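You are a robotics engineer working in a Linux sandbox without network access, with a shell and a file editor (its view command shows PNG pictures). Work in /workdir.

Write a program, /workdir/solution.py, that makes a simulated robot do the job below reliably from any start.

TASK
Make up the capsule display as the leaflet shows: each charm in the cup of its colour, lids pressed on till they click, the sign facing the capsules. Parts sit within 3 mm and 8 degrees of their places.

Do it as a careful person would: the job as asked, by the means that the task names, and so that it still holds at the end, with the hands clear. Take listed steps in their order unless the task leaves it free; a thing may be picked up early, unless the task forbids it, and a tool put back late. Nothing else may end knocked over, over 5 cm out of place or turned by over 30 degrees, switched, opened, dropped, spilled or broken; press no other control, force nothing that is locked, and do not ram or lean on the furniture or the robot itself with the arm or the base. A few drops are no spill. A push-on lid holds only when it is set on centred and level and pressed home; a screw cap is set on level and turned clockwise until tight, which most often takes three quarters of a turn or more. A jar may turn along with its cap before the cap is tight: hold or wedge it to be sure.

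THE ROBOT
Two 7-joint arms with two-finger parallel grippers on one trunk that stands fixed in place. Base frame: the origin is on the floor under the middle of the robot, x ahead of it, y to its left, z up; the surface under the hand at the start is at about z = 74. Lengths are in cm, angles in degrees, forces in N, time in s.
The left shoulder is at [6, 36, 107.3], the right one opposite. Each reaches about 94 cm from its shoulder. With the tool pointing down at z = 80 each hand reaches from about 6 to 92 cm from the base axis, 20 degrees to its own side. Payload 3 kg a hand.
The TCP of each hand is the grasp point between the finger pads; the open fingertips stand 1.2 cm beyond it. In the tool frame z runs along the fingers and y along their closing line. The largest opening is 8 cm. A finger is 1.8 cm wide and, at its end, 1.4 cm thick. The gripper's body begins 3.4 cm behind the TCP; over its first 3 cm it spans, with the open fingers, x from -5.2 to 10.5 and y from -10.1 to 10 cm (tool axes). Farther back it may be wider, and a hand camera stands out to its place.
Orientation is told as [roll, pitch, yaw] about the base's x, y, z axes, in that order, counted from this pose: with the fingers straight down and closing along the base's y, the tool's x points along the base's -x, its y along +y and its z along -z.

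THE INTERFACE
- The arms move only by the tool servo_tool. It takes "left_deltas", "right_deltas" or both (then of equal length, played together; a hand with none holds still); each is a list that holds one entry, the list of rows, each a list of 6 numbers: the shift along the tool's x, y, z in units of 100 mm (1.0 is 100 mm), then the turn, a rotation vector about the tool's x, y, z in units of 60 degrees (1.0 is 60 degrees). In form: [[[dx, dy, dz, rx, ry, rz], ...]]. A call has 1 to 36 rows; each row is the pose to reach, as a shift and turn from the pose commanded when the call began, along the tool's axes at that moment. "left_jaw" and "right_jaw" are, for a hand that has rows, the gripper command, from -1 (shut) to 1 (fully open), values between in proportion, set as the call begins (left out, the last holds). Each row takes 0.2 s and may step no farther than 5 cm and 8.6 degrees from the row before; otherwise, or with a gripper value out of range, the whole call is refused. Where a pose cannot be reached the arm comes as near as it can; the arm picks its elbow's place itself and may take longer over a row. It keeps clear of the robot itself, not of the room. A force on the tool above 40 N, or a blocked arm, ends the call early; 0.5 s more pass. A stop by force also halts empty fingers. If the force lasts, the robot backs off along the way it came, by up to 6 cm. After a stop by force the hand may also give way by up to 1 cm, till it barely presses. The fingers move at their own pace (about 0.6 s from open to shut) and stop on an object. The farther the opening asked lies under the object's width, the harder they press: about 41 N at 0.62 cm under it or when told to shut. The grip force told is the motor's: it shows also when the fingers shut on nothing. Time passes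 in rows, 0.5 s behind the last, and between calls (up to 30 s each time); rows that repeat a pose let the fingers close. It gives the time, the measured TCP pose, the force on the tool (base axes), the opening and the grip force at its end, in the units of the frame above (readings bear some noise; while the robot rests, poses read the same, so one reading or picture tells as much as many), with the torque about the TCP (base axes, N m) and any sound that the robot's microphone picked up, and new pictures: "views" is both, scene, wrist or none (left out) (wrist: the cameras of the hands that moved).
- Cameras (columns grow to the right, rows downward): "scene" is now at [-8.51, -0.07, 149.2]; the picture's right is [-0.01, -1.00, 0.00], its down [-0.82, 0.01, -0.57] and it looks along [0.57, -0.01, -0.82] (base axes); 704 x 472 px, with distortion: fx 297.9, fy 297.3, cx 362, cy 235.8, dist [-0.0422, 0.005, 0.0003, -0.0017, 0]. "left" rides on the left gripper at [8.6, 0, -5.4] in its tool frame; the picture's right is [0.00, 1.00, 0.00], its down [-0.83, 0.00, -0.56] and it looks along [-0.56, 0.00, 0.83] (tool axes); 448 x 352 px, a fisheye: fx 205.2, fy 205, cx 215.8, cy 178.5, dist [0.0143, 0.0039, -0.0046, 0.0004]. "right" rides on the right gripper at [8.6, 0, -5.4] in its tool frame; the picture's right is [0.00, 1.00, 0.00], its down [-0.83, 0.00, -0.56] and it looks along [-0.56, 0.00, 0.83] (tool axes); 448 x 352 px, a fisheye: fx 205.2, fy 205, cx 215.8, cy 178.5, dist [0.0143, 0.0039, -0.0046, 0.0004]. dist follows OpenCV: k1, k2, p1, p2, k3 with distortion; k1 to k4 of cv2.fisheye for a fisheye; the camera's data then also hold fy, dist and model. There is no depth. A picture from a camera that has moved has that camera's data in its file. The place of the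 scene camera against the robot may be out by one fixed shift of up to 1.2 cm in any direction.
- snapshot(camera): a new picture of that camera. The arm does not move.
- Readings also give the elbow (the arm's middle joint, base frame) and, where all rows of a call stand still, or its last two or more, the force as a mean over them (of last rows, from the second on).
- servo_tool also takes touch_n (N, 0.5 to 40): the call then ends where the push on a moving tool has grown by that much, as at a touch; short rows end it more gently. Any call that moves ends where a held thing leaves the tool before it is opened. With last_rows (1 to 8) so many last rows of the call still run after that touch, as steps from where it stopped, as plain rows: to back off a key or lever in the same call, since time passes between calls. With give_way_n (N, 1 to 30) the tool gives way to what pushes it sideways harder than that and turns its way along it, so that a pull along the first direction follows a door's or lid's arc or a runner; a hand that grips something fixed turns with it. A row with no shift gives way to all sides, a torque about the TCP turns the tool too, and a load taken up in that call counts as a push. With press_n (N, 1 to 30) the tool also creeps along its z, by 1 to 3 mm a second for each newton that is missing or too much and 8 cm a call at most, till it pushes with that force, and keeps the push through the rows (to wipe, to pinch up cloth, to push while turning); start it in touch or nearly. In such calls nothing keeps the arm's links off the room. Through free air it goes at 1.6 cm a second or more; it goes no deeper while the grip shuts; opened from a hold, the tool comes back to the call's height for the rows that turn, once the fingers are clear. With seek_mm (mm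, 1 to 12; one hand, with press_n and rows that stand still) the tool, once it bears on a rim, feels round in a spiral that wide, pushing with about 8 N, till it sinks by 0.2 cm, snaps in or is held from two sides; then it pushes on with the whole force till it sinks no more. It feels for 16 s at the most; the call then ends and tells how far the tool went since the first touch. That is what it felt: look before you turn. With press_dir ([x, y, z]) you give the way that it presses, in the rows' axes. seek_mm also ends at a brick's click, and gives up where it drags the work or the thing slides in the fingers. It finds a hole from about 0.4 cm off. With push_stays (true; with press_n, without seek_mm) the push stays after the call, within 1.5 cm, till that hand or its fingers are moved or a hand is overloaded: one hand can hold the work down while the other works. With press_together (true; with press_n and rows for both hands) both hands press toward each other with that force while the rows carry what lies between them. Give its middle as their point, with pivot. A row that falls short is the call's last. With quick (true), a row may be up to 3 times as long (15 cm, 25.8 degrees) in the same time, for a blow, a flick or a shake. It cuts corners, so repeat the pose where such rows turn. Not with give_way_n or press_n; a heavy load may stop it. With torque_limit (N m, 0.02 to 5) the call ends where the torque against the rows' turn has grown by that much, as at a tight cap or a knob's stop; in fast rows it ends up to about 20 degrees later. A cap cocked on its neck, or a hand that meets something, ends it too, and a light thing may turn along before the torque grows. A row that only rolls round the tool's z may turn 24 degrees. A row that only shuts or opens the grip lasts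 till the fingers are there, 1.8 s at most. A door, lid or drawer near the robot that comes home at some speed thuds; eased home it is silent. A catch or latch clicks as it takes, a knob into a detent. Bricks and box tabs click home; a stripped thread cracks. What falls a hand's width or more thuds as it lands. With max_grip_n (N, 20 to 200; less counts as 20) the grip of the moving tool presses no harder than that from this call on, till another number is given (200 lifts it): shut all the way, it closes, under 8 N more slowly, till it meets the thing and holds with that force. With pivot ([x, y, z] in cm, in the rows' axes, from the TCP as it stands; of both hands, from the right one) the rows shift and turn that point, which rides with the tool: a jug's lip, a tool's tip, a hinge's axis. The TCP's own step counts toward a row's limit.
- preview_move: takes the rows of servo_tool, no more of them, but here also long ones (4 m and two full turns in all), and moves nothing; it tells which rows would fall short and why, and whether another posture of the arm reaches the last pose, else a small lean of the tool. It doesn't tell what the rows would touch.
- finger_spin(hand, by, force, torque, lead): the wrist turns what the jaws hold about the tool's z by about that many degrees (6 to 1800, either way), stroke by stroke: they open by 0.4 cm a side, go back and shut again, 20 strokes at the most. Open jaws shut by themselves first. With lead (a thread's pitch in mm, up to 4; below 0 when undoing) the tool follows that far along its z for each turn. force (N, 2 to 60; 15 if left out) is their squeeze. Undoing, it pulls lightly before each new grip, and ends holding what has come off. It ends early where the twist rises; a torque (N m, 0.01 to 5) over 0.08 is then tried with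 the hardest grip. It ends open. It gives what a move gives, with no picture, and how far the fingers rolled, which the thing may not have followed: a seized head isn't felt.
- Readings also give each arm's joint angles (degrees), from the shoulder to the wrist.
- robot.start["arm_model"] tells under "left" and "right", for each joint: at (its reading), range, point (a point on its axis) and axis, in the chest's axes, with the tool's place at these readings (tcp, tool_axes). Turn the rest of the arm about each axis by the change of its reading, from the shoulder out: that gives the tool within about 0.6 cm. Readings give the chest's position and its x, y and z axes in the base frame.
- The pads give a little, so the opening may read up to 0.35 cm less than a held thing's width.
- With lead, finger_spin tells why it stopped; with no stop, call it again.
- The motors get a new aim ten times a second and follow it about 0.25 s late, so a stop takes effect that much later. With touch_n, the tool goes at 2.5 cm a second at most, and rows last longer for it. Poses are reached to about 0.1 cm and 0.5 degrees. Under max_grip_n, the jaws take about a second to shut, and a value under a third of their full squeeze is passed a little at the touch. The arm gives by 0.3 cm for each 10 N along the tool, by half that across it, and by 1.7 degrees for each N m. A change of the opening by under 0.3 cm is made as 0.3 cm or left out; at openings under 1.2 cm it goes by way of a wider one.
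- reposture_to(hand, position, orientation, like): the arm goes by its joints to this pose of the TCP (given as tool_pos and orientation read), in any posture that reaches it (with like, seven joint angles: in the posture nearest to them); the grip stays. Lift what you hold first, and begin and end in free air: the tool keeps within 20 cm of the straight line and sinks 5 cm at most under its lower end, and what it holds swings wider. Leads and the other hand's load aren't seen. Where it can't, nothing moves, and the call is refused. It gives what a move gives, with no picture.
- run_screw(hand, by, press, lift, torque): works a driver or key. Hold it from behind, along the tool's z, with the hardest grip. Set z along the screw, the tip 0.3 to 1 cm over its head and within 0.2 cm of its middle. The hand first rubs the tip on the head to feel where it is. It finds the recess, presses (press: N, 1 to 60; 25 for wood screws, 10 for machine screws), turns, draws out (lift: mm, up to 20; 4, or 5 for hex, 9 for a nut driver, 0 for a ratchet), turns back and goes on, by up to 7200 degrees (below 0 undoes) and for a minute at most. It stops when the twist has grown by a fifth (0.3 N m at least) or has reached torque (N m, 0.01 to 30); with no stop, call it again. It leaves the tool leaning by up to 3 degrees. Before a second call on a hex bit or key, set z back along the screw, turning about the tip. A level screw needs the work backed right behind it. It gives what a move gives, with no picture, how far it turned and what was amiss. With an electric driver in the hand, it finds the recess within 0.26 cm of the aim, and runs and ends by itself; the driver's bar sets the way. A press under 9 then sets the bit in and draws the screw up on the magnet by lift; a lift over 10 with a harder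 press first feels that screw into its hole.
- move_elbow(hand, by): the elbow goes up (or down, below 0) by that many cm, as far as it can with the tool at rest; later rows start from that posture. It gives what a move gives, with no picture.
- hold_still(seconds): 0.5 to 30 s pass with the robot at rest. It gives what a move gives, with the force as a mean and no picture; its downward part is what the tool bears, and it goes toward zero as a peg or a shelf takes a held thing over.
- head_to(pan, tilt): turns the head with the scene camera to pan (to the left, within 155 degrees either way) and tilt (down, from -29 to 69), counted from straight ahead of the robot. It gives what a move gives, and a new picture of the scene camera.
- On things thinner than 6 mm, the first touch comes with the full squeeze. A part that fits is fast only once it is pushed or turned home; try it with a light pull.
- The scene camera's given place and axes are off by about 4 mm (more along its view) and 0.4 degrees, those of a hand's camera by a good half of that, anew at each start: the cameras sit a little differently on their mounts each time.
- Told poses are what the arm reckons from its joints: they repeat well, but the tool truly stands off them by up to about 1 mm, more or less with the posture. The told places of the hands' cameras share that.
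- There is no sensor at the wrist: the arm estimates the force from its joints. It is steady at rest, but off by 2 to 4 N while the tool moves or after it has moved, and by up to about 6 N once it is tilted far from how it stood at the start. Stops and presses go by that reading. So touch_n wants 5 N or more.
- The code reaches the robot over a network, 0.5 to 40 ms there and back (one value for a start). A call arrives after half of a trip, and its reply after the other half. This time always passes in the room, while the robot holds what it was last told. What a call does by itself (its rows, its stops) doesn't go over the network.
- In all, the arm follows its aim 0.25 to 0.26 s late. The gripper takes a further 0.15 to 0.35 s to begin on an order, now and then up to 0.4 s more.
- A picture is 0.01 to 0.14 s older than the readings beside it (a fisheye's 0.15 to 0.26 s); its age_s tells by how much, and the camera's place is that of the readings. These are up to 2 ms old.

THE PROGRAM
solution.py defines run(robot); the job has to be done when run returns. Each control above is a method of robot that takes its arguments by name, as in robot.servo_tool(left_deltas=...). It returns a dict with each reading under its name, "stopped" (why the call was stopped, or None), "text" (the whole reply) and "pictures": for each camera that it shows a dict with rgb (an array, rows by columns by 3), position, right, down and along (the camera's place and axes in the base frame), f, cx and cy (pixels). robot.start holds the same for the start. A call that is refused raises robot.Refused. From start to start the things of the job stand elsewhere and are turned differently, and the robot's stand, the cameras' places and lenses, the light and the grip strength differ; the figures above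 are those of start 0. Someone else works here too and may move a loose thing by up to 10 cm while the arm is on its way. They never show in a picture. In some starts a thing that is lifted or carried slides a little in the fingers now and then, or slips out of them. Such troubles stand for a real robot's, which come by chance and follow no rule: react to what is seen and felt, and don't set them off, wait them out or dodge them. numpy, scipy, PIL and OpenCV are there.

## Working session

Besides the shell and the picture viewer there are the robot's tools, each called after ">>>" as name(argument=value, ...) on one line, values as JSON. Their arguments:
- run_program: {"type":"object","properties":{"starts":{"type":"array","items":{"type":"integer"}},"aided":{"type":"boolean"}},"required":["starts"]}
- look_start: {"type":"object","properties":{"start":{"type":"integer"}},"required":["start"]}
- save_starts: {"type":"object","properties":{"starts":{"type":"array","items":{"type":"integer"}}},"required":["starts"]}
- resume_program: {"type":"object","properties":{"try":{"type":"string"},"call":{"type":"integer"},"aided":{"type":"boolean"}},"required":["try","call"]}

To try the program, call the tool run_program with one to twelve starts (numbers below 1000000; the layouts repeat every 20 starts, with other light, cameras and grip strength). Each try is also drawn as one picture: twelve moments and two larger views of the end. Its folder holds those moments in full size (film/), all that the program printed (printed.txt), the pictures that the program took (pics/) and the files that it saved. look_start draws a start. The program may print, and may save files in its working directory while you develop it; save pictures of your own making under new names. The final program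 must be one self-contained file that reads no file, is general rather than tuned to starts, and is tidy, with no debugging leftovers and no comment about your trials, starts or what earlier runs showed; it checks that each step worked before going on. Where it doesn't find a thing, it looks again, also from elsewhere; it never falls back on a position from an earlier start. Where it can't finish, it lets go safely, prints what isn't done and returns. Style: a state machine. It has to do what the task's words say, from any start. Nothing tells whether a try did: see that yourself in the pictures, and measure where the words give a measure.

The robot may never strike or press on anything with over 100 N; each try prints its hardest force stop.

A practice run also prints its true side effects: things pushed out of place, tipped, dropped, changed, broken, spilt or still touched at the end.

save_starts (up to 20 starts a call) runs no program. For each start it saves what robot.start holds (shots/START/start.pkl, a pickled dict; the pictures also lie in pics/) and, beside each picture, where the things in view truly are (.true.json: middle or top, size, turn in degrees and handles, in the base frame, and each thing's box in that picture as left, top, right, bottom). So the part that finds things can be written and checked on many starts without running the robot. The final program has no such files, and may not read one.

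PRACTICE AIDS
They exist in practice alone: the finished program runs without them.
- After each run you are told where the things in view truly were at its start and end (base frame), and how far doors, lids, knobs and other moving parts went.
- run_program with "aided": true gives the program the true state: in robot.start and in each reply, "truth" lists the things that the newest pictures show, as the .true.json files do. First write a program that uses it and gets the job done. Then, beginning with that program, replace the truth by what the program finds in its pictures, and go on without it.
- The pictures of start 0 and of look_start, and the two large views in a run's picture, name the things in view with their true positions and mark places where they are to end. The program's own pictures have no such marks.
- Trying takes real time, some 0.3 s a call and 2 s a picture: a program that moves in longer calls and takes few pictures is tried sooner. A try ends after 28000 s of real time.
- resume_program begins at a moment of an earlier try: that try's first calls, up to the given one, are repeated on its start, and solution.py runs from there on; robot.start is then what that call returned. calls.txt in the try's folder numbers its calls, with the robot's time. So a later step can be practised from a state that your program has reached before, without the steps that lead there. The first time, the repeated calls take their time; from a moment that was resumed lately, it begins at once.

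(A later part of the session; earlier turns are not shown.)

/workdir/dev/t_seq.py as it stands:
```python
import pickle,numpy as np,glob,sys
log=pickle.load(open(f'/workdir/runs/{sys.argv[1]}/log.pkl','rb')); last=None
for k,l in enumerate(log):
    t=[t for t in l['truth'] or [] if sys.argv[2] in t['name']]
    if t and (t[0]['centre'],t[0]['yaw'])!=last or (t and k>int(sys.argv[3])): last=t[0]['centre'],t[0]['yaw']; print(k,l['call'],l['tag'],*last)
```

```bash
cd /workdir && cat src/i_job.py
```

```text
# ---------------------------------------------------------------------------- the job
STEPS = [(kind, colour) for kind in ("cup", "charm", "lid") for colour in COLOURS] + [("sign", "teal")]
PATIENCE = 24                  # setbacks in one step before the job is given up
UNREADABLE = (ValueError, IndexError, cv2.error)   # what comes of a picture that leaves nothing to measure


def step_name(step):
    return "survey" if step is None else "sign" if step[0] == "sign" else f"{step[0]} of the {step[1]} capsule"


class Job:
    """A state machine: each state is a method that does one thing, checks it and names the next state."""

    def __init__(self, robot):
        self.robot, self.bench = robot, Bench()
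        readings = dict(robot.start)
        self.arms = [Arm(robot, side, readings) for side in HANDS]
        self.head_mount = np.zeros(6)
        self.arm = self.step = self.part = self.move = None
        self.first_view = self.front_view = self.last_seen = self.doubted = self.target = self.miss = None
        self.block_checked = self.delivered = False
        self.flawed, self.searched = set(), set()
        self.cup_offsets = {}      # how each cup stands off the middle of its well
        self.others = None         # after a fall: where the parts like the fallen one lay before
        self.setbacks, self.stagings, self.nudges, self.liftings = Counter(), Counter(), Counter(), Counter()
        self.fits = {"cup": self.seat_cup, "charm": self.drop_charm, "lid": self.set_lid, "sign": self.feel_sign}
        self.checks = {"cup": self.check_cup, "charm": self.check_charm, "lid": self.check_lid, "sign": self.check_sign}

    def run(self):
        state = self.survey
        while state:
            DBG('--', state.__name__, self.step)  #DBG
            try:
                state = state()
            except (Setback, self.robot.Refused, *UNREADABLE) as why:
                DBG('RAISED', why, __import__('traceback').format_exc() if isinstance(why, UNREADABLE) else '')  #DBG
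                print(f"Setback in {state.__name__} ({step_name(self.step)}): {str(why).split(';')[0]}")
                state = None if self.setbacks[self.step] > PATIENCE + 3 else self.recover
                self.setbacks[self.step] += 1
        missing = [step_name(step) for step in STEPS if step not in self.bench.placed or step in self.flawed]
        print("Not done: " + ", ".join(missing) if missing else "The display is made up.")

    def again(self, state):
        """Count a setback, and go on with this state unless there have been too many."""
        self.setbacks[self.step] += 1
        DBG('SETBACK', self.setbacks[self.step], state.__name__)  #DBG
        return state if self.setbacks[self.step] <= PATIENCE else self.finish

    # ------------------------------------------------------------------------ moving and looking
    def fly(self, xy, yaw, z, floor=CRUISE_Z, pitch=0.0, width=None):
        """Take the working hand to a pose, or as near above it as things allow."""
        arm = self.arm
        shape = np.vstack([hand_shape(w, p) for w, p in ((arm.width, arm.pitch), (width or arm.width, pitch))])
        if arm.grip:
            shape, pitch, width = np.vstack([shape, arm.grip.load(self.part)]), arm.pitch, None
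        relief = Relief(self.bench.prisms(), 1.5)
        z = max(z, float(relief.lowest(shape, xy, yaw)) + CLEAR)
        if arm.span(arm.pos[:2]) < CRAMPED - 3.0:   # so near its shoulder a hand cannot rise
            outward = arm.at_span(arm.pos[:2], CRAMPED - 2.0, CRAMPED)
            arm.travel([outward], arm.yaw, arm.pos[2], relief, shape, 0.0, 1.5, arm.pitch)
        arm.travel([xy], yaw, z, relief, shape, floor, 3.0, pitch, width=width)

    def use(self, arm):
        """Make this the working arm, with the other out of its way."""
        for self.arm in self.arms:
            home = self.arm.home
            if self.arm is not arm and np.linalg.norm(self.arm.pos - home) > 2.0:
                self.fly(home[:2], 0.0, home[2], floor=CRUISE_Z if self.bench.top else home[2], width=8.0)
                if self.arm.twisted:
                    self.arm.straighten()
        self.arm = arm

    def best_arm(self, *places):
        """The arm that best reaches these places, the first above all."""
        return min(self.arms, key=lambda arm: arm.strain(np.array(places)).sum() + 10.0 * ~arm.reaches(places[0])
                   + 0.3 * (arm is not self.arm))

    def head_view(self, pan=None):
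        self.use(None)
        reply = self.robot.snapshot(camera="scene") if pan is None else self.robot.head_to(pan=pan, tilt=52.0)
        return View(reply["pictures"]["scene"]).remount(self.head_mount)

    def look_down(self, xy, z, yaw=None, floor=CRUISE_Z):
        """A picture from straight above a place, at the yaw given or the handiest near it."""
        arm = self.arm
        yaws = (arm.yaw if yaw is None else yaw) + np.arange(-300, 301, 10.0)
        places = xy + LOOK_AHEAD * heading(yaws)
        within = arm.at_span(places, CRAMPED - 1.0, REACH[1])
        lowest = Relief(self.bench.prisms(), 1.5).lowest(hand_shape(8.0), within, yaws) + CLEAR
        cost = (np.maximum(lowest, z) + 3.0 * np.linalg.norm(places - within, axis=1) + np.abs(yaws - yaws[30]) / 30.0
                + 1000.0 * ~(arm.turns_to(within, yaws) & arm.reaches(within, -0.1)))
        self.fly(within[cost.argmin()], yaws[cost.argmin()], z, floor, width=8.0)
        return arm.look()

    def note(self, view):
        self.bench.note(view)
        if self.others is not None and view.tool is not None and self.step[0] != "sign":
            self.bench.note_stray(view, *self.step)

    def block_in(self, view, hidden=(), reaches=(10, 5, 2)):
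        """Bring the block's pose up to date from a picture; tell whether it was found there."""
        bench = self.bench
        solid = block_solid([c for c in COLOURS if ("cup", c) not in bench.placed], STEPS[-1] not in bench.placed)
        others = bench.contents() + [part.prism() for part in bench.find(*STEPS[-1])]
        clear = view.without([prism.corners(0.1) for prism in others] + list(hidden))
        pose, quality = fit([clear], solid, bench.block, (0, 1, 5), reaches, damping=50.0)
        DBG('block', pose - bench.block, quality)  #DBG
        if quality > 0.6:
            bench.block = pose
        bench.block_lost = quality <= 0.6
        return not bench.block_lost

    # ------------------------------------------------------------------------ getting to know the table
    def survey(self):
        for pan in (None, 0.0, -25.0, 25.0):
            self.first_view = self.head_view(pan)
            found = spot_block(self.first_view)
            if found:
                self.bench.block = standing(found[0], TABLE_Z, found[1])
                self.bench.note_table(self.first_view)
                return self.calibrate
        return self.finish

    def calibrate(self):
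        """Learn how each camera sits on its hand from four views of the block, then the head's camera."""
        bench = self.bench
        for arm in self.arms:
            self.use(arm)
            across = wrap(2 * (bench.block[5] + 90.0)) / 2
            across += 0.0 if arm.turns_to(bench.block[:2], across, 25.0) else -math.copysign(60.0, across)
            back = across - 180.0 * arm.sign
            ends = placed(grid((-8.0, 8.0), [0.0], 0.0), bench.block)[:, :2]
            ends = ends[np.argsort(np.linalg.norm(ends - arm.pos[:2], axis=1))]
            views = [self.look_down(end - 2.5 * heading(yaw), CRUISE_Z + lift, yaw)
                     for end, yaw, lift in zip(ends[[0, 1, 1, 0]], (across, across, back, back), (6, 0, 0, 0))]
            rough = fit(views, block_solid((), False), bench.block, (0, 1, 5), (28, 16, 8))[0]
            mounts = np.zeros((2, 6))
            fits = [fit(views, block_solid(), rough + (0, 0, 0, 0, 0, flip), (0, 1, 5), (8, 5, 3, 2), mount)
                    for flip, mount in zip((0, 180), mounts)]
            best = int(fits[1][1] > fits[0][1])
            DBG('calib', fits, mounts[best])  #DBG
            if fits[best][1] < 0.8:
                return self.again(self.survey)
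            bench.block, arm.mount = fits[best][0], mounts[best]
            if arm is self.arms[0]:
                fit([self.first_view], block_solid(), bench.block, (), (6, 3, 2), self.head_mount)
                bench.note_table(self.first_view)
            for view in views:
                bench.note(view.remount(arm.mount))
        return self.choose

    def find_block(self):
        """The block is not where it was: look for it from higher up, or else with the head."""
        bench, holder = self.bench, next((arm for arm in self.arms if arm.holding), None)
        self.use(holder or self.best_arm(bench.block[:2]))
        if self.block_in(self.look_down(bench.block[:2], CRUISE_Z + 6.0), reaches=(24, 12, 5, 2)):
            self.block_checked = holder is not None
            return self.carry if holder else self.choose
        found = spot_block(self.head_view())
        if found:
            bench.block = standing(found[0], TABLE_Z, bench.block[5] + wrap(2 * (found[1] - bench.block[5])) / 2)
        self.arm = holder
        return self.again(self.find_block)

    # ------------------------------------------------------------------------ fetching a part
    def choose(self):
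        if self.bench.block_lost:
            return self.find_block
        self.step = next((step for step in STEPS if step not in self.bench.placed), None)
        if self.step is None:
            return self.finish
        if self.arm and self.arm.twisted:
            self.use(None)
        return self.locate

    def candidate(self):
        """The loose part to go for: the one nearest to where it was last seen, or else the likeliest."""
        parts = self.bench.find(*self.step)
        if self.last_seen is not None:
            parts.sort(key=lambda part: np.linalg.norm(part.xy - self.last_seen))
        others = self.others or []
        return next((part for part in parts if all(np.linalg.norm(part.xy - xy) > 1.5 for xy in others)), None)

    def locate(self):
        bench, guess = self.bench, self.candidate()
        if guess is None:
            return self.search
        self.use(self.best_arm(guess.xy, bench.seat(*self.step)[:2]))
        if guess.kind == "sign":
            front = guess.yaw + 90.0
            view = self.front_view = self.look_down(guess.xy - 7.0 * heading(front), CRUISE_Z + 3.0, wrap(front))
        else:
            view = self.look_down(guess.xy, CRUISE_Z + guess.z - TABLE_Z)
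        self.last_seen = guess.xy
        self.note(view)
        self.part = self.candidate()
        if self.part is None or np.linalg.norm(self.part.xy - guess.xy) > 3.5:
            return self.again(self.locate)
        if not examine(view, self.part, self.others is not None):
            bench.loose.remove(self.part)
            return self.again(self.locate)
        return self.plan

    def search(self):
        """Look for the part where it was last seen, then with the head, then all over the table."""
        bench = self.bench
        sweep = [bench.block[:2] + (x, y) for x, ys in ((-16, (-32, -11, 11, 32)), (6, (32, 11, -11, -32))) for y in ys]
        for place in [self.last_seen] * (self.last_seen is not None) + [None] + sweep:
            if place is None:
                self.note(self.head_view())
            else:
                self.use(self.best_arm(place))
                self.note(self.look_down(place, CRUISE_Z + 4.0))
            if self.candidate():
                return self.again(self.locate)
        self.searched.add(self.step)
        if self.step[0] == "charm" and self.others is not None:
            return self.check
        return self.finish

    def plan(self):
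        self.move = plan_move(self.bench, self.arms, self.part, self.step[1], not self.stagings[self.step])
        if self.move is None:
            return self.finish
        DBG('move', self.part.lie, self.move.pick.arm.side, self.move.pick.grip, self.move.pick.yaw, self.move.pick.room, self.move.put.yaw, self.move.put.room, self.move.spot)  #DBG
        return self.approach

    def approach(self):
        """Measure the part closely with the hand that is to take it, and hover over it."""
        part, pick, planned = self.part, self.move.pick, replace(self.part)
        low = part.z + 6.5
        floor = low if pick.arm is self.arm else CRUISE_Z
        self.use(pick.arm)
        if part.kind != "sign":
            view = self.look_down(part.xy, low, pick.yaw, floor)
            if (not examine(view, part, self.others is not None) or part.lie != planned.lie
                    or np.linalg.norm(part.xy - planned.xy) > 0.6):
                self.note(view)
                return self.again(self.locate)
            if part.kind != "charm" or part.lie == "askew" or abs(wrap(part.yaw - planned.yaw)) > 15.0:
                part.yaw = planned.yaw
        above = part.prism().top + TIP + 1.5
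        yaw = pick.yaw + wrap(part.yaw - planned.yaw)
        self.fly(pick.grip.tcp(part.pose)[:2], yaw, above, above, pick.grip.pitch, 8.0)
        view = self.arm.look()
        if part.kind == "sign":
            pose, quality = fit([self.front_view, view], SIGN, part.pose, (0, 1, 5), (6, 3, 2))
            part.xy, part.yaw = pose[:2], pose[5]
            there = quality > 0.55
            DBG('sign', pose, quality)  #DBG
        else:
            there = part.lie != "upright" or still_there(view, part)
        if not there and (self.doubted is None or np.linalg.norm(part.xy - self.doubted) > 0.3):
            self.doubted = part.xy
            self.note(view)
            return self.again(self.locate)
        pick.yaw += wrap(part.yaw - planned.yaw)
        return self.take

    def take(self):
        return self.bring() if self.grasp() else self.again(self.locate)

    def grasp(self):
        """Sink round the part and shut the fingers; tell whether they hold it."""
        arm, part, grip = self.arm, self.part, self.move.pick.grip
        tcp, axes = grip.tcp(part.pose), tool_axes(self.move.pick.yaw, grip.pitch)
        arm.go(raised(tcp[:2], arm.aim[0][2]), axes, hold=3, width=grip.width + grip.play)
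        arm.go(raised(tcp[:2], min(arm.aim[0][2], part.prism().top + TIP + 1.0)), step=3.0)
        touched = arm.go(tcp, step=0.5, hold=1, touch_n=7.0)
        if not touched or part.lie == "askew":
            arm.stay(8, width=0.0, max_grip_n=grip.force)
            DBG('gripped', arm.pos - tcp, arm.width, arm.reading('finger_force'))  #DBG
            if 0.5 * grip.width < arm.width < grip.width + 0.4:
                self.bench.take_off(part)
                arm.grip, arm.offset, self.delivered = grip, (arm.pos - tcp) @ arm.axes[:, 0], False
                arm.look()  #DBG
                return True
        self.release(grip.width + grip.play)
        return False

    # ------------------------------------------------------------------------ bringing it
< truncated lines 284-385 >
...target, self.arm.readings['stopped'] is not None, self.arm.reading('force'))  #DBG
        self.delivered = True
        self.release(self.arm.width + play)
        return self.checks[self.step[0]]

    def seat_cup(self):
        self.arm.sink(self.target + (0, 0, 0.05))
        return self.let_go(1.0)

    def drop_charm(self):
        """The fingers do not fit into the cup: they let the charm go at its rim."""
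        self.arm.sink(raised(self.target[:2], CUP_TOP + TIP + 0.1))
        return self.let_go(0.45)

    def set_lid(self):
        """Let the lid go at the cup's rim, to centre itself: a held one would shove the cup and shake the charm."""
        self.arm.sink(self.target + (0, 0, 0.42))
        return self.let_go(1.0)

    def touch_lid(self):
        """Set the shut fingers on the lid; tell whether it lies as low as a level one."""
        arm, xy = self.arm, self.bench.seat(*self.step)[:2] + self.cup_offsets[self.step[1]]
        top = SEAT_Z["lid"] + LID_H + SHUT_TIP
        self.fly(xy, arm.yaw, top + 1.4, top + 1.4, width=0.0)
        arm.sink(raised(xy, top - 0.6))
        DBG('lid touched', arm.pos - raised(xy, top), arm.reading('force'), arm.width)  #DBG
        return abs(arm.pos[2] - top) < 0.4

    def press_lid(self):
        """Press the lid home, harder each time till it clicks."""
        arm = self.arm
        if self.touch_lid():
            inward = raised(-heading(arm.bearing(arm.pos[:2])), 0.0)
            for force, more in zip(LID_PRESSES, np.diff(LID_PRESSES, prepend=4.0)):
                if "snap" not in arm.heard:
                    arm.shift(GIVE * more * inward, step=0.04, hold=4, press_n=force)
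                    DBG('press', force, arm.pos, arm.reading('force'), arm.heard)  #DBG
        arm.shift((0, 0, 2.0), step=0.5, hold=1)
        return self.check_lid if "snap" in arm.heard else self.again(self.lift_lid)

    def nudge_capsule(self):
        """Slide a closed capsule within the play of its well, so that its charm comes nearer to its place."""
        self.nudges[self.step] += 1
        if self.touch_lid():
            self.arm.shift(raised(self.miss[0] + 0.08 * unit(self.miss[0]), 0.0), step=0.03, hold=2, press_n=5.0)
        self.arm.shift((0, 0, 2.0), step=0.5, hold=1)
        return self.check_lid

    def lift_lid(self):
        """Take a lid that has not clicked off its cup again."""
        bench, colour = self.bench, self.step[1]
        self.liftings[colour] += 1
        seat = bench.seat(*self.step)
        self.part = Part("lid", None, seat[:2] + self.cup_offsets[colour], z=seat[2] + 0.1)
        picks = stances(self.arm, self.part.pose, sure_grips(*self.step), bench.prisms(but=colour))
        self.move = staged_move(bench, self.arms, self.part, colour, picks)
        if self.move is None:
            return self.finish
        self.fly(self.part.xy, self.move.pick.yaw, TABLE_Z + 9.0, TABLE_Z + 9.0, width=8.0)
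        return self.carry if self.grasp() else self.again(self.check_lid)

    def feel_sign(self):
        """Stand the sign on the block beside its slot, to feel how far its foot is below the hand."""
        arm = self.arm
        self.target[:2] += self.target[:2] - arm.pos[:2]
        beside = self.target + raised(0.8 * heading(self.bench.block[5] + 90.0), BLOCK_Z - SLOT_Z)
        arm.go(raised(beside[:2], arm.aim[0][2]))
        arm.go(beside - (0, 0, 0.3), step=0.3, touch_n=6.0)
        arm.stay(5, press_n=7.0)
        DBG('probe', arm.pos - beside, arm.reading('force'), sign_offset(arm.look(), arm.pos[2] - BLOCK_Z), arm.offset)  #DBG
        return self.regrip_sign if self.part.slid or abs(arm.pos[2] - beside[2]) > 0.35 else self.slot_sign

    def regrip_sign(self):
        """Let a sign that has slid in the fingers settle level on the block, and take it afresh."""
        arm = self.arm
        arm.stay(8, press_n=9.0)
        arm.stay(6, width=1.4)
        for above in (0.6, 0.0):
            arm.go(raised(arm.aim[0][:2], BLOCK_Z + arm.grip.height + above), step=0.5, hold=1, touch_n=7.0)
        arm.stay(8, width=0.0, max_grip_n=arm.grip.force)
        if not arm.holding:
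            raise Setback("the sign is gone from the hand")
        self.part.slid, arm.offset = False, sign_offset(arm.look(), arm.pos[2] - BLOCK_Z)
        DBG('regripped', arm.pos[2] - BLOCK_Z, arm.width, arm.offset)  #DBG
        arm.shift((0, 0, 1.3), step=0.5, hold=1)
        return self.again(self.line_up)

    def slot_sign(self):
        """Set one corner of the sign into the slot, slide it to the slot's end and level it."""
        arm = self.arm
        axes = tool_axes(self.bench.block[5] + arm.grip.yaw)
        corner = np.array([SIGN_HALF[0] - arm.offset, 0.0, arm.pos[2] - BLOCK_Z])
        end = self.target + axes @ corner

        def pose(inset, depth, lean):
            leant = axes @ spin([0, -lean, 0])
            return raised(end[:2] - inset * axes[:2, 0], BLOCK_Z - depth) - leant @ corner, leant

        arm.shift((0, 0, 0.8))
        arm.go(*pose(0.8, -0.6, 7.0), turn=3.0, hold=1)
        if arm.go(*pose(0.8, 0.65, 7.0), step=0.2, hold=1, touch_n=6.0) and arm.pos[2] > pose(0.8, 0.3, 7.0)[0][2]:
            DBG('corner', arm.pos - pose(0.8, 0.0, 7.0)[0], arm.reading('force'))  #DBG
            arm.stay(8, press_n=8.0, seek_mm=3)
            DBG('seek', arm.pos - pose(0.8, 0.0, 7.0)[0], arm.reading('force'), arm.readings['stopped'])  #DBG
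            end += axes[:, 1] * ((arm.pos - pose(0.8, 0.0, 7.0)[0]) @ axes[:, 1])
        seated = SLOT_Z + corner[2] + 0.25
        if seated < arm.pos[2] < pose(0.8, 0.25, 7.0)[0][2]:
            arm.follow([pose(0.8, 0.65, 7.0), pose(-0.25, 0.65, 6.0)], step=0.2, hold=1)
            levelling = [pose(-0.25, 0.65, lean) for lean in range(5, -1, -1)]
            arm.follow(levelling + [pose(-0.1, 0.85, 0.0), pose(0.0, 1.2, 0.0)], step=0.2, hold=1, touch_n=8.0)
            arm.stay(6, press_n=9.0)
        DBG('sign down', arm.pos - pose(0.0, BLOCK_Z - SLOT_Z, 0.0)[0], arm.reading('force'))  #DBG
        if arm.pos[2] > seated:
            arm.go(arm.aim[0] + (0, 0, 2.5), axes, step=0.5, turn=3.0, hold=1)
            self.part.slid = True
            return self.again(self.line_up)
        arm.grip, self.delivered = None, True
        return self.leave_sign

    def leave_sign(self):
        """Draw the fingers off the sign barely open, so that it stays upright in its wide slot."""
        self.arm.stay(8, width=SIGN_GAP)
        DBG('gap', self.arm.width, self.arm.reading('force'))  #DBG
        self.arm.look()  #DBG
        self.arm.shift((0, 0, 5.0), step=0.5, hold=1)
        return self.check_sign

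    # ------------------------------------------------------------------------ checking and putting right
    def check(self):
        self.use(self.best_arm(self.bench.seat(*self.step)[:2]))
        return self.checks[self.step[0]]

    def look_into(self):
        """A picture from above the capsule in work."""
        bench, kind, colour = self.bench, *self.step
        self.last_seen = bench.seat(kind, colour)[:2]
        view = self.look_down(self.last_seen, TABLE_Z + 9.0, floor=TABLE_Z + 9.0)
        self.block_in(view, [Part("cup", colour, self.last_seen, z=WELL_Z).prism().corners(0.2)])
        return view

    def done(self, well=True):
        self.bench.placed.add(self.step)
        self.flawed = self.flawed - {self.step} if well else self.flawed | {self.step}
        self.last_seen = self.others = None
        self.delivered = False
        for arm in self.arms:
            arm.heard = ""
        return self.choose

    def astray(self):
        """The part is not in its place: look for it from there."""
        self.delivered = False
        self.lose(self.bench.seat(*self.step)[:2])
        return self.again(self.search)

    def check_cup(self):
        view = self.look_into()
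        seat = self.bench.seat(*self.step)
        pose, quality = fit([view], MOUTH, seat, (0, 1, 2), (8, 4, 2))
        DBG('cup in', pose - seat, quality)  #DBG
        return self.done() if quality > 0.7 and np.abs(pose - seat).max() < 0.3 else self.astray()

    def check_charm(self):
        """Measure the charm in its cup. One that is not flat there, nor to be found elsewhere, stands on edge."""
        colour, view = self.step[1], self.look_into()
        seat = self.bench.seat(*self.step)
        cup = fit([view], MOUTH, self.bench.seat("cup", colour), (0, 1), (8, 4, 2))[0]
        pose, quality = measure_charm(view, colour, cup[:2], seat[2])
        self.cup_offsets[colour], sides = (cup - seat)[:2], EYELETS.get(colour, (1,))[0]
        self.miss = (cup - pose)[:2], wrap(sides * (seat[5] - pose[5])) / sides
        DBG('charm in', (cup - seat)[:2], *self.miss, quality, face_lie(view, colour, pose))  #DBG
        if quality < 0.5:
            if self.step not in self.searched:
                return self.astray()
            self.miss = -heap_in(view, cup), 0.0
        off = max(np.linalg.norm(self.miss[0]) / NUDGE[0], abs(self.miss[1]) / NUDGE[1])
        if off > 1.0 and self.nudges[colour] < 8 + 3 * self.liftings[colour]:
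            return self.nudge_charm
        return self.done(off < 2.5 and face_lie(view, colour, pose) == "upright")

    def nudge_charm(self):
        """Press one fingertip on the charm in its cup and slide it to the middle."""
        arm, bench, (shift, turn) = self.arm, self.bench, self.miss
        self.nudges[self.step[1]] += 1
        seat, turn = bench.seat(*self.step), float(np.clip(turn, -50.0, 50.0))
        top = seat[2] + CHARMS[self.step[1]].rings[..., 2].max() + TIP
        prisms, shape = bench.prisms(but=self.step[1]), hand_shape(8.0)

        def tcp(xy, yaw, side):
            return xy - turned((0.0, side * 4.7), yaw)

        def merit(way):
            yaws = way[0] + np.array([0.0, turn])
            places = tcp(seat[:2], yaws, way[1])
            return (room_left(prisms, shape, places, yaws, top).min() - abs(way[0] - arm.yaw) / 200.0
                    - 10.0 * np.any(~arm.turns_to(places, yaws) | ~arm.reaches(places)))

        yaw, side = max(((yaw, side) for yaw in arm.yaw + np.arange(-180, 181, 15) for side in (1, -1)), key=merit)
        begin, stroke = seat[:2] + self.cup_offsets[self.step[1]] - 0.6 * shift, 1.1 * shift + 0.04 * unit(shift)
        self.fly(tcp(begin, yaw, side), yaw, top + 2.0, floor=TABLE_Z + 7.0, width=8.0)
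        arm.go(raised(tcp(begin, yaw, side), top - 0.3), step=0.3, touch_n=5.0)
        DBG('nudge', yaw, side, arm.pos[2] - top, arm.reading('force'))  #DBG
        shares = np.r_[0, 0, 0, np.linspace(0, 1, 12)]
        yaws = yaw + shares * turn
        places = raised(tcp(begin + np.outer(shares, stroke), yaws, side), arm.aim[0][2])
        arm.follow(zip(places, map(tool_axes, yaws)), hold=1, press_n=5.0)
        arm.shift((0, 0, 3.0), step=0.6, hold=1)
        return self.check_charm

    def check_lid(self):
        """See through the lid whether it sits on the cup's neck, and whether the charm has kept its place."""
        colour, view, clicked = self.step[1], self.look_into(), "snap" in self.arm.heard
        seat = self.bench.seat("charm", colour)
        cup, quality = fit([view], NECKS[colour], self.bench.seat("cup", colour), (0, 1), (5, 3, 2))
        if quality < 0.6 and not clicked:
            return self.astray()
        self.cup_offsets[colour] = (cup - seat)[:2]
        charm = covered_charm(view, colour, seat)[:2]
        off_cup, off_place = np.linalg.norm([charm - cup[:2], charm - seat[:2]], axis=1)
        DBG('lid on', clicked, quality, self.cup_offsets[colour], charm - (cup + seat)[:2] / 2, off_cup, off_place)  #DBG
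        if not clicked:
            worth_it = self.liftings[colour] < 3 and ("charm", colour) not in self.flawed
            return self.lift_lid if off_cup > SHAKEN and worth_it else self.press_lid
        if off_place > OFF_PLACE and self.nudges[self.step] < 3:
            self.miss = seat[:2] - (cup[:2] + charm) / 2, 0.0
            return self.nudge_capsule
        self.flawed |= {("charm", colour)} if max(off_cup, off_place) > TOLERANCE else set()
        return self.done()

    def check_sign(self):
        bench = self.bench
        seat = bench.seat(*self.step)
        front = seat[5] + 90.0
        bench.placed.add(self.step)
        view = self.look_down(seat[:2] - 8.0 * heading(front), CRUISE_Z + 4.0, wrap(front))
        self.block_in(view, reaches=(16, 8, 4, 2))
        seat = bench.seat(*self.step)
        pose, quality = fit([view], SIGN, seat, (0, 1, 3), (12, 6, 3, 2))
        DBG('sign in', pose - seat, quality)  #DBG
        if quality < 0.4:
            bench.placed.remove(self.step)
            return self.astray()
        in_slot = np.linalg.norm(pose[:2] - seat[:2]) < 0.8
        if in_slot and abs(pose[3]) > SIGN_LEAN and self.nudges[self.step[1]] < 3:
            return self.right_sign
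        return self.done(in_slot and faces_front(view, pose))

    def right_sign(self):
        """Bring the fingers round a sign that leans in its slot."""
        arm, seat = self.arm, self.bench.seat(*self.step)
        self.nudges[self.step[1]] += 1
        grips = stances(arm, seat, sure_grips(*self.step), self.bench.contents())
        if grips:
            best = max(grips, key=lambda stance: stance.merit)
            tcp = best.grip.tcp(seat)
            self.fly(tcp[:2], best.yaw, tcp[2], width=2.5)
            arm.sink(tcp)
        return self.leave_sign if grips else self.check_sign

    def recover(self):
        """After a move that went wrong: go on with what the hand still holds, or look for what it has lost."""
        arm = self.arm
        if arm is None:
            return self.again(self.survey)
        place, stuck = arm.pos[:2], arm.stuck
        if any(hand.rolled for hand in self.arms):
            self.part_hands()
        with suppress(Setback):
            arm.shift((0, 0, np.clip(CRUISE_Z - arm.pos[2], 0.0, 3.0)), hold=3)
        if stuck:
            arm.unwind()
        if self.step is None:
            return self.again(self.survey)
        if arm.holding:
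            return self.again(self.find_block if self.bench.block_lost else self.bring())
        if arm.grip:
            arm.grip = None
            self.lose(place)
            if np.linalg.norm(place - self.bench.seat(*self.step)[:2]) < 5.0:
                return self.again(self.checks[self.step[0]])
            return self.again(self.search)
        if self.delivered:
            return self.again(self.checks[self.step[0]])
        self.note(self.head_view())
        return self.again(self.choose)

    def finish(self):
        """Put back what the hand still holds, and take both hands away."""
        arm = self.arm
        if arm and arm.holding:
            tcp = arm.grip.tcp(self.part.pose)
            self.fly(tcp[:2], self.move.pick.yaw, tcp[2])
            arm.go(tcp, step=0.5, hold=1, touch_n=6.0)
            self.release(arm.width + 1.1)
        self.use(None)
```

```bash
cd /workdir && sed -n 280,390p src/i_job.py; cat src/a_head.py
```

```text
        self.release(grip.width + grip.play)
        return False

    # ------------------------------------------------------------------------ bringing it
    def bring(self):
        return self.carry if self.move.put.arm is self.arm else self.hand_over

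    def carry(self):
        """Bring the part low over the table, so that it falls little if it slips."""
        arm, part, put, bench = self.arm, self.part, self.move.put, self.bench
        xy = put.grip.tcp(bench.seat(*self.step) if self.move.spot is None else self.move.spot)[:2]
        line = carrying_line(bench, arm, xy, part.radius)
        if part.kind == "sign":   # it may slide in the fingers: look at it once lifted, and again short of the block
            beside = min(np.sum(bench.block_prism().distance(np.array(line)) > part.radius), len(line) - 1)
            for leg, yaw in [([arm.aim[0][:2]], arm.yaw), (line[:beside], put.yaw)][:2 if beside else 0]:
                self.convey(leg, yaw)
                part.slid |= abs(sign_offset(arm.look(), arm.grip.height) - arm.offset) > 0.35
                DBG('porch', sign_offset(arm.look(), arm.grip.height), arm.offset)  #DBG
            line = line[beside:]
        self.convey(line, put.yaw)
        return self.line_up if self.move.spot is None else self.set_down

    def convey(self, line, yaw):
        arm = self.arm
        shape = np.vstack([hand_shape(arm.width, arm.grip.pitch), arm.grip.load(self.part)])
        relief = Relief(self.bench.prisms(), 0.9)
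        z = float(relief.lowest(shape, line[-1], yaw)) + CLEAR
        arm.travel(line, yaw, z, relief, shape, 0.0, 1.5, arm.grip.pitch)
        DBG('carried', z, arm.width)  #DBG
        if not arm.holding:
            raise Setback("the part is gone from the hand")

    def hand_over(self):
        """Turn an inverted part over: the hands meet level, and the other takes it by its far side."""
        giver, taker, grip = self.arm, self.move.put.arm, self.move.put.grip
        for self.arm, back in ((taker, 24.0), (giver, 0.0)):
            place, axes = self.arm.facing(back)
            self.fly(place[:2], 45.0 * self.arm.sign, place[2], place[2], width=grip.width + 1.6)
            self.arm.go(place, axes, turn=6.0, hold=1)
        taker.go(*taker.facing(HAND_GAP + 4.0), step=3.0, hold=1)
        taker.go(*taker.facing(HAND_GAP), step=0.5, hold=1, touch_n=8.0)
        taker.stay(8, width=0.0, max_grip_n=grip.force)
        DBG('taken', taker.pos - giver.pos, taker.width, giver.width, taker.reading('force'))  #DBG
        if not 0.5 * grip.width < taker.width < grip.width + 0.4:
            taker.stay(5, width=grip.width + 1.6)
            raise Setback("the other hand missed the part")
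        self.arm, giver.grip, taker.grip, self.part.lie = taker, None, grip, "upright"
        giver.stay(5, width=giver.width + 1.6)
        self.part_hands()
        return self.carry

    def part_hands(self):
        """Draw the empty hand back from the meeting and point both hands down again."""
        for arm in sorted(self.arms, key=lambda arm: arm.grip is not None):
            if arm.rolled:
                backs = [max(abs(arm.pos[1] - MEETING[1]), back) for back in ((0.0,) if arm.grip else (4.0, 24.0))]
                arm.follow([arm.facing(back) for back in backs] + [arm.facing(backs[-1], 0.0)], step=3.0, turn=6.0)
        self.use(self.arm)

    def release(self, width):
        self.arm.grip = None
        self.arm.stay(5, width=width)
        self.arm.shift((0, 0, 4.0), step=1.0, hold=1)

    def set_down(self):
        """Stand the part on the table, leant over if that is to tip it onto its next side."""
        arm, part, put = self.arm, self.part, self.move.put
        tcp = put.grip.tcp(self.move.spot)
        if put.grip.pitch != arm.grip.pitch:
            arm.shift((0, 0, 1.0))
            arm.go(arm.aim[0], tool_axes(put.yaw, put.grip.pitch), turn=6.0)
        arm.go(tcp - (0, 0, 0.05), step=0.5, hold=1, touch_n=6.0)
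        DBG('set down', arm.pos - tcp)  #DBG
        self.release(arm.width + 1.1)
        self.stagings[self.step] += 1
        self.lose(tcp[:2])
        self.bench.loose.append(Part(part.kind, part.colour, self.move.spot[:2], doubt=1.0))
        if part.kind == "lid" and part.lie == "upright" and self.liftings[self.step[1]]:
            self.step, self.delivered = ("charm", self.step[1]), True
            return self.check
        return self.again(self.locate)

    def lose(self, xy):
        """The part has left the hand about here, and may lie any way up."""
        self.last_seen, self.others = xy, [part.xy for part in self.bench.find(*self.step)]

    # ------------------------------------------------------------------------ fitting it
    def line_up(self):
        """Look at the block again, and bring the held part right above its place."""
        arm, part, grip, bench = self.arm, self.part, self.move.put.grip, self.bench
        if not self.block_checked:
            load, before = arm.grip.load(part), bench.seat(*self.step)
            load = np.vstack([load, raised(load[:, :2], part.height - arm.grip.height)])
            held = arm.pos + load @ spin([0, 0, arm.yaw]).T
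            if not self.block_in(arm.look(), [held]) or np.any(np.abs(bench.seat(*self.step) - before) > BLOCK_DRIFT):
                return self.again(self.find_block)
        self.block_checked = False
        seat = bench.seat(*self.step)
        seat[:2] += self.cup_offsets[self.step[1]] if part.kind == "lid" else 0.0
        axes = tool_axes(seat[5] + grip.yaw)
        self.target = grip.tcp(seat) + arm.offset * axes[:, 0]
        arm.go(raised(self.target[:2], arm.aim[0][2] - 0.2), axes, hold=1)
        return self.fits[part.kind]

    def let_go(self, play):
        DBG('down', self.arm.pos - self.target, self.arm.readings['stopped'] is not None, self.arm.reading('force'))  #DBG
        self.delivered = True
        self.release(self.arm.width + play)
        return self.checks[self.step[0]]

    def seat_cup(self):
"""Make up the capsule display as its leaflet shows: cups, charms, lids, sign.

Lengths are in cm and angles in degrees, in the robot's base frame unless said otherwise.
"""
import copy
import math
from collections import Counter
from contextlib import suppress
from dataclasses import dataclass, replace
from functools import cached_property
from itertools import product

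import cv2
import numpy as np
from scipy import ndimage, sparse
from scipy.optimize import least_squares
from scipy.sparse.csgraph import dijkstra
from scipy.spatial.transform import Rotation

# ---------------------------------------------------------------------------- the kit
TABLE_Z = 74.0
COLOURS = ("pink", "yellow", "blue", "green")   # the leaflet's order, along the block's x

# The block's x runs along the row of wells, its y from the wells to the sign's slot.
BLOCK_HALF, BLOCK_H = (14.2, 5.6), 2.5
BLOCK_Z = TABLE_Z + BLOCK_H
WELL_R, WELL_PITCH, WELL_Y, WELL_Z = 2.43, 6.8, -1.8, TABLE_Z + 1.4
SLOT_HALF, SLOT_Y, SLOT_Z = (5.11, 0.185), 3.8, WELL_Z

CUP_H = 2.7
CUP_TOP = WELL_Z + CUP_H
LID_R, LID_H = 2.4, 2.6
SEAT_Z = {"cup": WELL_Z, "charm": WELL_Z + 0.38, "lid": WELL_Z + 2.15}
SIGN_HALF, SIGN_H = (5.0, 0.15), 8.5
REST_HALF, REST_H, REST_SEAT = (4.0, 2.5), 2.2, 0.6
LEAFLET_WIDTH, LEAFLET_DEPTH, LEAFLET_H, LEAFLET_RISE = 42.0, 19.5, 26.5, 2.0
TRAY_H = 5.0
TOLERANCE = 0.3                # how far a part may sit from its place
KIT_RADIUS = 56.0              # things farther from the block belong to other work
WORK_AREA = ((15.0, -62.0), (95.0, 72.0))

# ---------------------------------------------------------------------------- the robot
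HANDS = ("left", "right")
TOOL_DOWN = np.diag([-1.0, 1.0, -1.0])
TIP, SHUT_TIP = 1.2, 1.4       # the open and the shut fingertips beyond the TCP
REACH = (23.0, 78.0)           # level distance from a shoulder that a hand pointing down works at
CRAMPED = 33.0                 # nearer to the shoulder than this the elbow has to swing out
WRIST = 20.7                   # from the TCP back to the wrist's joints
HOME, HOME_JOINTS = (38.0, 53.0, 104.0), [-28.0, -32.0, 0.0, 154.0, 0.0, 58.0, -28.0]
FINGER = ((1.25, 0.0, 1.4), (-0.6, 0.0, 1.5), (-2.2, 1.2, 2.7), (-3.6, 1.0, 2.8))   # z, inner and outer y
FIELD = 0.45                   # cosine of the widest angle that a lens shows
BODY_SIGHT = np.array([0.38, 0.0, 1.0])   # a hand camera sees past its gripper's body on this side of a plane
LILAC = np.array([0.04, 0.14])
MOUNT_SPREAD = np.array([0.3, 0.3, 0.3, 0.3, 0.3, 0.3])
ROOM = 2.0                     # more room than this round a hand is of no use
CRUISE_Z = 85.6                # an empty hand at this height clears every loose thing
LOOK_AHEAD = 7.6               # with the TCP this far past a thing, the hand's camera looks straight down on it
NUDGE = (0.1, 3.0)             # a charm that lies farther off the middle of its cup, or more askew, is put right
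SHAKEN = 0.19                  # one that its lid has shaken farther than this is uncovered again
OFF_PLACE = 0.16               # a closed capsule is shifted in its well if its charm is farther off its place
SIGN_LEAN, SIGN_GAP = 1.6, 0.6   # a sign that leans farther is stood up between fingers this far apart
MEETING = np.array([42.0, 0.0, 93.0])   # where one hand passes a part to the other
HAND_GAP = 2.5                 # between the TCPs as they meet
SAG = {"cup": 0.6, "charm": 0.2, "lid": 0.9, "sign": 0.6}   # room for a part to slide down in the fingers
BLOCK_DRIFT = np.array([0.3, 0.3, 0.3, 0.9, 0.9, 0.9])   # a larger change of the block's pose calls for a better look
LID_PRESSES = (9.0, 16.0, 23.0, 29.0)   # newtons, tried in turn till the lid clicks
GIVE = 0.009                   # for each newton that it presses down, a hand gives this far away from its shoulder
CLEAR = 0.7                    # a moving hand and its load stay this far above things
```

```bash
cd /workdir && cat src/d3_shapes.py; sed -n 130,252p src/g_bench.py; python dev/t_seq.py 033_start7304 star 999 | tail -60
```

```text
def heart_outline():
    t = -np.linspace(0, 2 * np.pi, 400)
    y = 13 * np.cos(t) - 5 * np.cos(2 * t) - 2 * np.cos(3 * t) - np.cos(4 * t)
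    curve = 0.077 * np.c_[16 * np.sin(t) ** 3, y + 1.3]
    run = np.r_[0, np.cumsum(np.linalg.norm(np.diff(curve, axis=0), axis=1))]
    return curve[np.searchsorted(run, np.linspace(0.25, run[-1] - 0.25, 56))]


def bear_outline():
    angle = np.arange(0, 360, 6.0)
    return heading(angle) * (0.98 + 0.42 * np.exp(-((np.abs(angle - 90) - 42) / 12.0) ** 2))[:, None]


def star_outline():
    return polygon(heading(90 + 36.0 * np.arange(10)) * np.tile([1.25, 0.58], 5)[:, None], 0.12)


def dice_outline():
    return polygon(np.vstack([turned([(0.85, -0.57), (0.85, 0.57)], 90 * k) for k in range(4)]), 0.12)


BEVELLED = [(0.92, 0.0), (1.0, 0.12), (1.0, 1.18), (0.92, 1.3)]
CHARMS = {
    "pink": Solid(stacked(heart_outline(), BEVELLED), "pink"),
    "yellow": Solid(stacked(star_outline(), BEVELLED), "yellow"),
    "blue": Solid(stacked(dice_outline(), [(0.72, 0.0), (1.0, 0.28), (1.0, 1.42), (0.72, 1.7)]), "blue"),
    "green": Solid(stacked(bear_outline(), BEVELLED), "green"),
}
FACES = {colour: Solid(solid.rings[1:-1], None, [(solid.rings[-2], colour)]) for colour, solid in CHARMS.items()}
FACES["blue"].mark(raised(circle(0.13, 24), 1.7), "pip")
CUP_PROFILE = [(1.8, 0.0), (2.14, 0.4), (2.33, 1.1), (2.36, 2.1), (2.12, 2.62), (2.05, 2.7)]
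CUPS = {colour: Solid(stacked(circle(1.0, 60), CUP_PROFILE), colour) for colour in COLOURS}
LID_PROFILE = [(2.35, 0.0), (2.38, 0.7), (2.2, 1.4), (1.85, 2.1), (1.0, 2.52), (0.3, 2.6)]
LID = Solid(stacked(circle(1.0, 60), LID_PROFILE), "pale")
LID_RING = Solid(stacked(circle(1.0, 60), LID_PROFILE), None, [(raised(circle(2.33, 60), 0.6), "clear")])
SIGN_EDGE = polygon([(4.9, 1.8), (4.9, SIGN_H), (-4.9, SIGN_H), (-4.9, 1.8)], 0.25)[:-38]   # all but its hidden foot
SIGN = Solid([np.insert(SIGN_EDGE, 1, y, axis=1) for y in (SIGN_HALF[1], -SIGN_HALF[1])], "teal")
MOUTH = Solid(stacked(circle(1.0, 60), CUP_PROFILE), None, [(raised(circle(1.81, 60), CUP_H - 0.1), "dark")])
NECKS = {colour: Solid(MOUTH.rings[1:-1], None, [(raised(circle(2.05, 60), CUP_H - 0.1), colour)])
         for colour in COLOURS}
EYELETS = {"yellow": (5, 1.31), "blue": (4, 1.07)}   # charms that only their eyelet gives a front: sides, its place


def measure_charm(view, colour, xy, z):
    """A charm's pose, its y towards the eyelet, and the quality of the fit."""
    pose = best_pose(view, CHARMS[colour], standing(xy, z), np.arange(0, 360, 9.0), 0.6)
    pose, quality = fit([view], CHARMS[colour], pose, (0, 1, 5), (4, 2))
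    if colour in EYELETS:
        sides, place = EYELETS[colour]
        ring = raised((0, place) + 0.21 * heading(np.arange(0, 181, 15.0)), 0.7)
        poses = [pose + (0, 0, 0, 0, 0, 360.0 * k / sides) for k in range(sides)]
        gold = [-view.sample(view.tint, view.project(placed(ring, p)))[:, 1].mean() for p in poses]
        pose = poses[np.argmax(gold)]
    return pose, quality


def covered_charm(view, colour, seat):
    """The pose of a charm near its seat under a lid, through which only its lit face shows."""
    pose = best_pose(view, FACES[colour], seat, [seat[5]], 0.6)
    clear = view.without_glare(raised(seat[:2] + circle(1.3, 16), CUP_TOP - 0.6))
    return fit([clear], FACES[colour], pose, (0, 1), (4, 2))[0]
        self.loose = [other for other in self.loose if np.linalg.norm(other.xy - part.xy) > part.radius
                      and (other.kind == "sign" or other.z == TABLE_Z)]


def still_there(view, part):
    """Whether a picture shows an upright part's outline where it was measured."""
    solid = LID if part.kind == "lid" else (CUPS if part.kind == "cup" else CHARMS)[part.colour]
    pose, quality = fit([view], solid, part.pose, (0, 1), (6, 3, 2))
    DBG('still there', pose - part.pose, quality)  #DBG
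    return quality > 0.33 and np.linalg.norm(pose[:2] - part.xy) < 0.35


def cup_lie(view, part):
    """An upright cup shows its mouth. On the block it may lean into a well, and does not count as upright."""
    if part.z > TABLE_Z:
        return outline_lie(view, part)
    pose = fit([view], CUPS[part.colour], part.pose, (0, 1), (14, 6))[0]
    mouth, quality = fit([view], MOUTH, best_pose(view, MOUTH, pose, [0.0], 0.36), (0, 1), (3, 2))
    inside, rim = view.sample(view.mix("bright"), view.project([raised(mouth[:2] + circle(r, 36), part.z + CUP_H - 0.1)
                                                                for r in (1.5, 1.97)]))
    if quality > 0.35 and np.mean(inside < 0.9 * rim) > 0.75:
        return mouth, "upright"
    pose, quality = fit([view], CUPS[part.colour], pose + (0, 0, CUP_H, 180, 0, 0), (0, 1, 2), (6, 3, 2))
    if quality > 0.7 and abs(pose[2] - part.z - CUP_H) < 0.8:
        return standing(pose, part.z), "inverted"
    return outline_lie(view, part)


def lid_lie(view, part):
    """A lid's size in the picture tells how high its rim is: an inverted one has it on top."""
    if part.z > TABLE_Z:
        pose, quality = fit([view], LID, part.pose, (0, 1, 2), (20, 12, 6, 3))
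        return pose, "askew" if quality > 0.35 else None
    pose, quality = fit([view], LID_RING, part.pose + (0, 0, 0.8, 0, 0, 0), (0, 1, 2), (14, 6, 3, 2))
    if quality < 0.55 or not -0.8 < pose[2] - part.z < 3.2:
        return part.pose, "askew" if quality > 0.3 else None
    if pose[2] > part.z + 1.3:
        return standing(pose, part.z), "inverted"
    return fit([view], LID_RING, standing(pose, part.z), (0, 1), (3, 2))[0], "upright"


def face_lie(view, colour, pose):
    """How a flat charm lies: the bear has to show its muzzle and the dice its single pip, not its blank."""
    top = CHARMS[colour].rings[..., 2].max()
    if colour == "green":
        muzzle = view.sample(view.tint, view.project(placed(np.array([(0.0, -0.45, top)]), pose)))
        return "upright" if np.linalg.norm(muzzle) < 0.6 else "inverted"
    if colour == "blue":
        spots = np.vstack([(0, 0), turned(circle(0.6, 4), 45)])[:, None] + np.vstack([(0, 0), circle(0.22, 8)])
        red, _, blue = view.sample(view.soft, view.project(placed(raised(spots, top), pose))).T
        pips = red[0] - np.percentile(red[1:], 90, axis=0) > 0.11 * blue[0].mean()
        return "tipped" if pips[1:].sum() > 1 else "upright" if pips[0] else "inverted"
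    return "upright"


def charm_lie(view, part):
    """A charm's pose and lie. A tipped dice is to be rolled about its eyelet."""
    pose, quality = measure_charm(view, part.colour, part.xy, part.z)
    if quality < 0.55:
        return outline_lie(view, part)
    lie = face_lie(view, part.colour, pose)
    return pose + (0, 0, 0, 0, 0, 90 * (lie == "tipped")), lie


def heap_in(view, cup):
    """The way from a cup's middle to what stands highest in it, and so is brightest."""
    xy = np.vstack([circle(radius, 24) for radius in (0.6, 0.9, 1.2, 1.5)])
    light = view.sample(view.mix("bright"), view.project(raised(cup[:2] + xy, CUP_TOP - 0.3)))
    return unit(xy[light >= np.percentile(light, 75)].mean(0))


def outline_lie(view, part):
    """A part that does not lie flat: the middle and the long axis of its patch of colour."""
    plan = Plan(view, part.z + part.radius)
    for blob in plan.blobs(plan.of_part(part.colour), 1.3 * part.radius ** 2):
        xy = plan.xy[blob]
        if np.linalg.norm(xy.mean(0) - part.xy) < part.radius and plan.area(blob) < 4.5 * part.radius ** 2:
            spreads, axes = np.linalg.eigh(np.cov(xy.T))
            lie = "tipped" if spreads[0] < 0.6 * spreads[1] else "askew"
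            return standing(xy.mean(0), part.z, math.degrees(math.atan2(axes[1, 1], axes[0, 1]))), lie
    return part.pose, None


def faces_front(view, pose):
    """Whether a sign at this pose has its print on the side away from its y; its back is plain."""
    face = np.insert(grid(np.linspace(-4, 4, 25), np.linspace(2.5, 7.8, 16), 0)[:, :2], 1, 0.0, axis=1)
    printed = np.mean(~coloured(view.sample(view.tint, view.project(placed(face, pose))), "teal", 0.35))
    return (printed > 0.15) == ((view.pos - pose[:3]) @ attitude(pose)[:, 1] < 0)


def sign_lie(view, part):
    pose, quality = fit([view], SIGN, part.pose, (0, 1, 5), (16, 8, 4, 2))
    DBG('sign fit', quality)  #DBG
    if not faces_front(view, pose):
        pose[5] = wrap(pose[5] + 180.0)
    return pose, "upright" if quality > 0.5 else None


def sign_offset(view, depth):
    """How far along its x a hand is off the middle of the sign it holds, if the foot is this far past the TCP.

    The camera sees the sign edge on: as a ridge, poor in red, that ends at its nearer foot corner.
    """
    (pos, axes, _), depths = view.tool, np.arange(2.0, 13.0, 0.05)
    edge = np.array([grid([SIGN_HALF[0]], np.linspace(-0.9, 0.9, 37), z) for z in depths])
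    red = view.sample(view.tint, view.project(pos + edge @ axes.T))[..., 0]
    end = depths[np.r_[np.median(red, 1)[:-1] - red.min(1)[:-1] > 0.2, False].argmin()]
    eye = (view.pos - pos) @ axes
    return (SIGN_HALF[0] - eye[0]) * (1.0 - (depth - eye[2]) / (end - eye[2]))


def examine(view, part, fallen):
    """Fit a loose part's pose in a picture and find how it lies; tell whether it is there.

    Only a part that has fallen can lie other than upright.
    """
    pose, lie = {"cup": cup_lie, "lid": lid_lie, "charm": charm_lie, "sign": sign_lie}[part.kind](view, part)
    DBG('measure', part.kind, pose, lie)  #DBG
    there = lie == "upright" or (fallen and lie is not None)
    if there:
        part.xy, part.yaw, part.doubt, part.lie = pose[:2], pose[5], 0.0, lie
        part.z = max(pose[2], min(part.z, BLOCK_Z))
    return there
0 3 survey None [58.4, -12.7, 74.6] -135.0
46 157 take ('charm', 'yellow') [58.4, -12.7, 74.7] -135.0
47 159 line_up ('charm', 'yellow') [47.9, 4.2, 79.5] -90.0
48 167 check_charm ('charm', 'yellow') [47.9, 4.4, 76.4] -90.0
117 429 check_lid ('lid', 'yellow') [48.0, 4.6, 76.4] -105.0
119 444 check_lid ('lid', 'yellow') [47.8, 4.5, 76.4] -105.0
144 541 leave_sign ('sign', 'teal') [47.8, 4.2, 76.4] -106.0
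```

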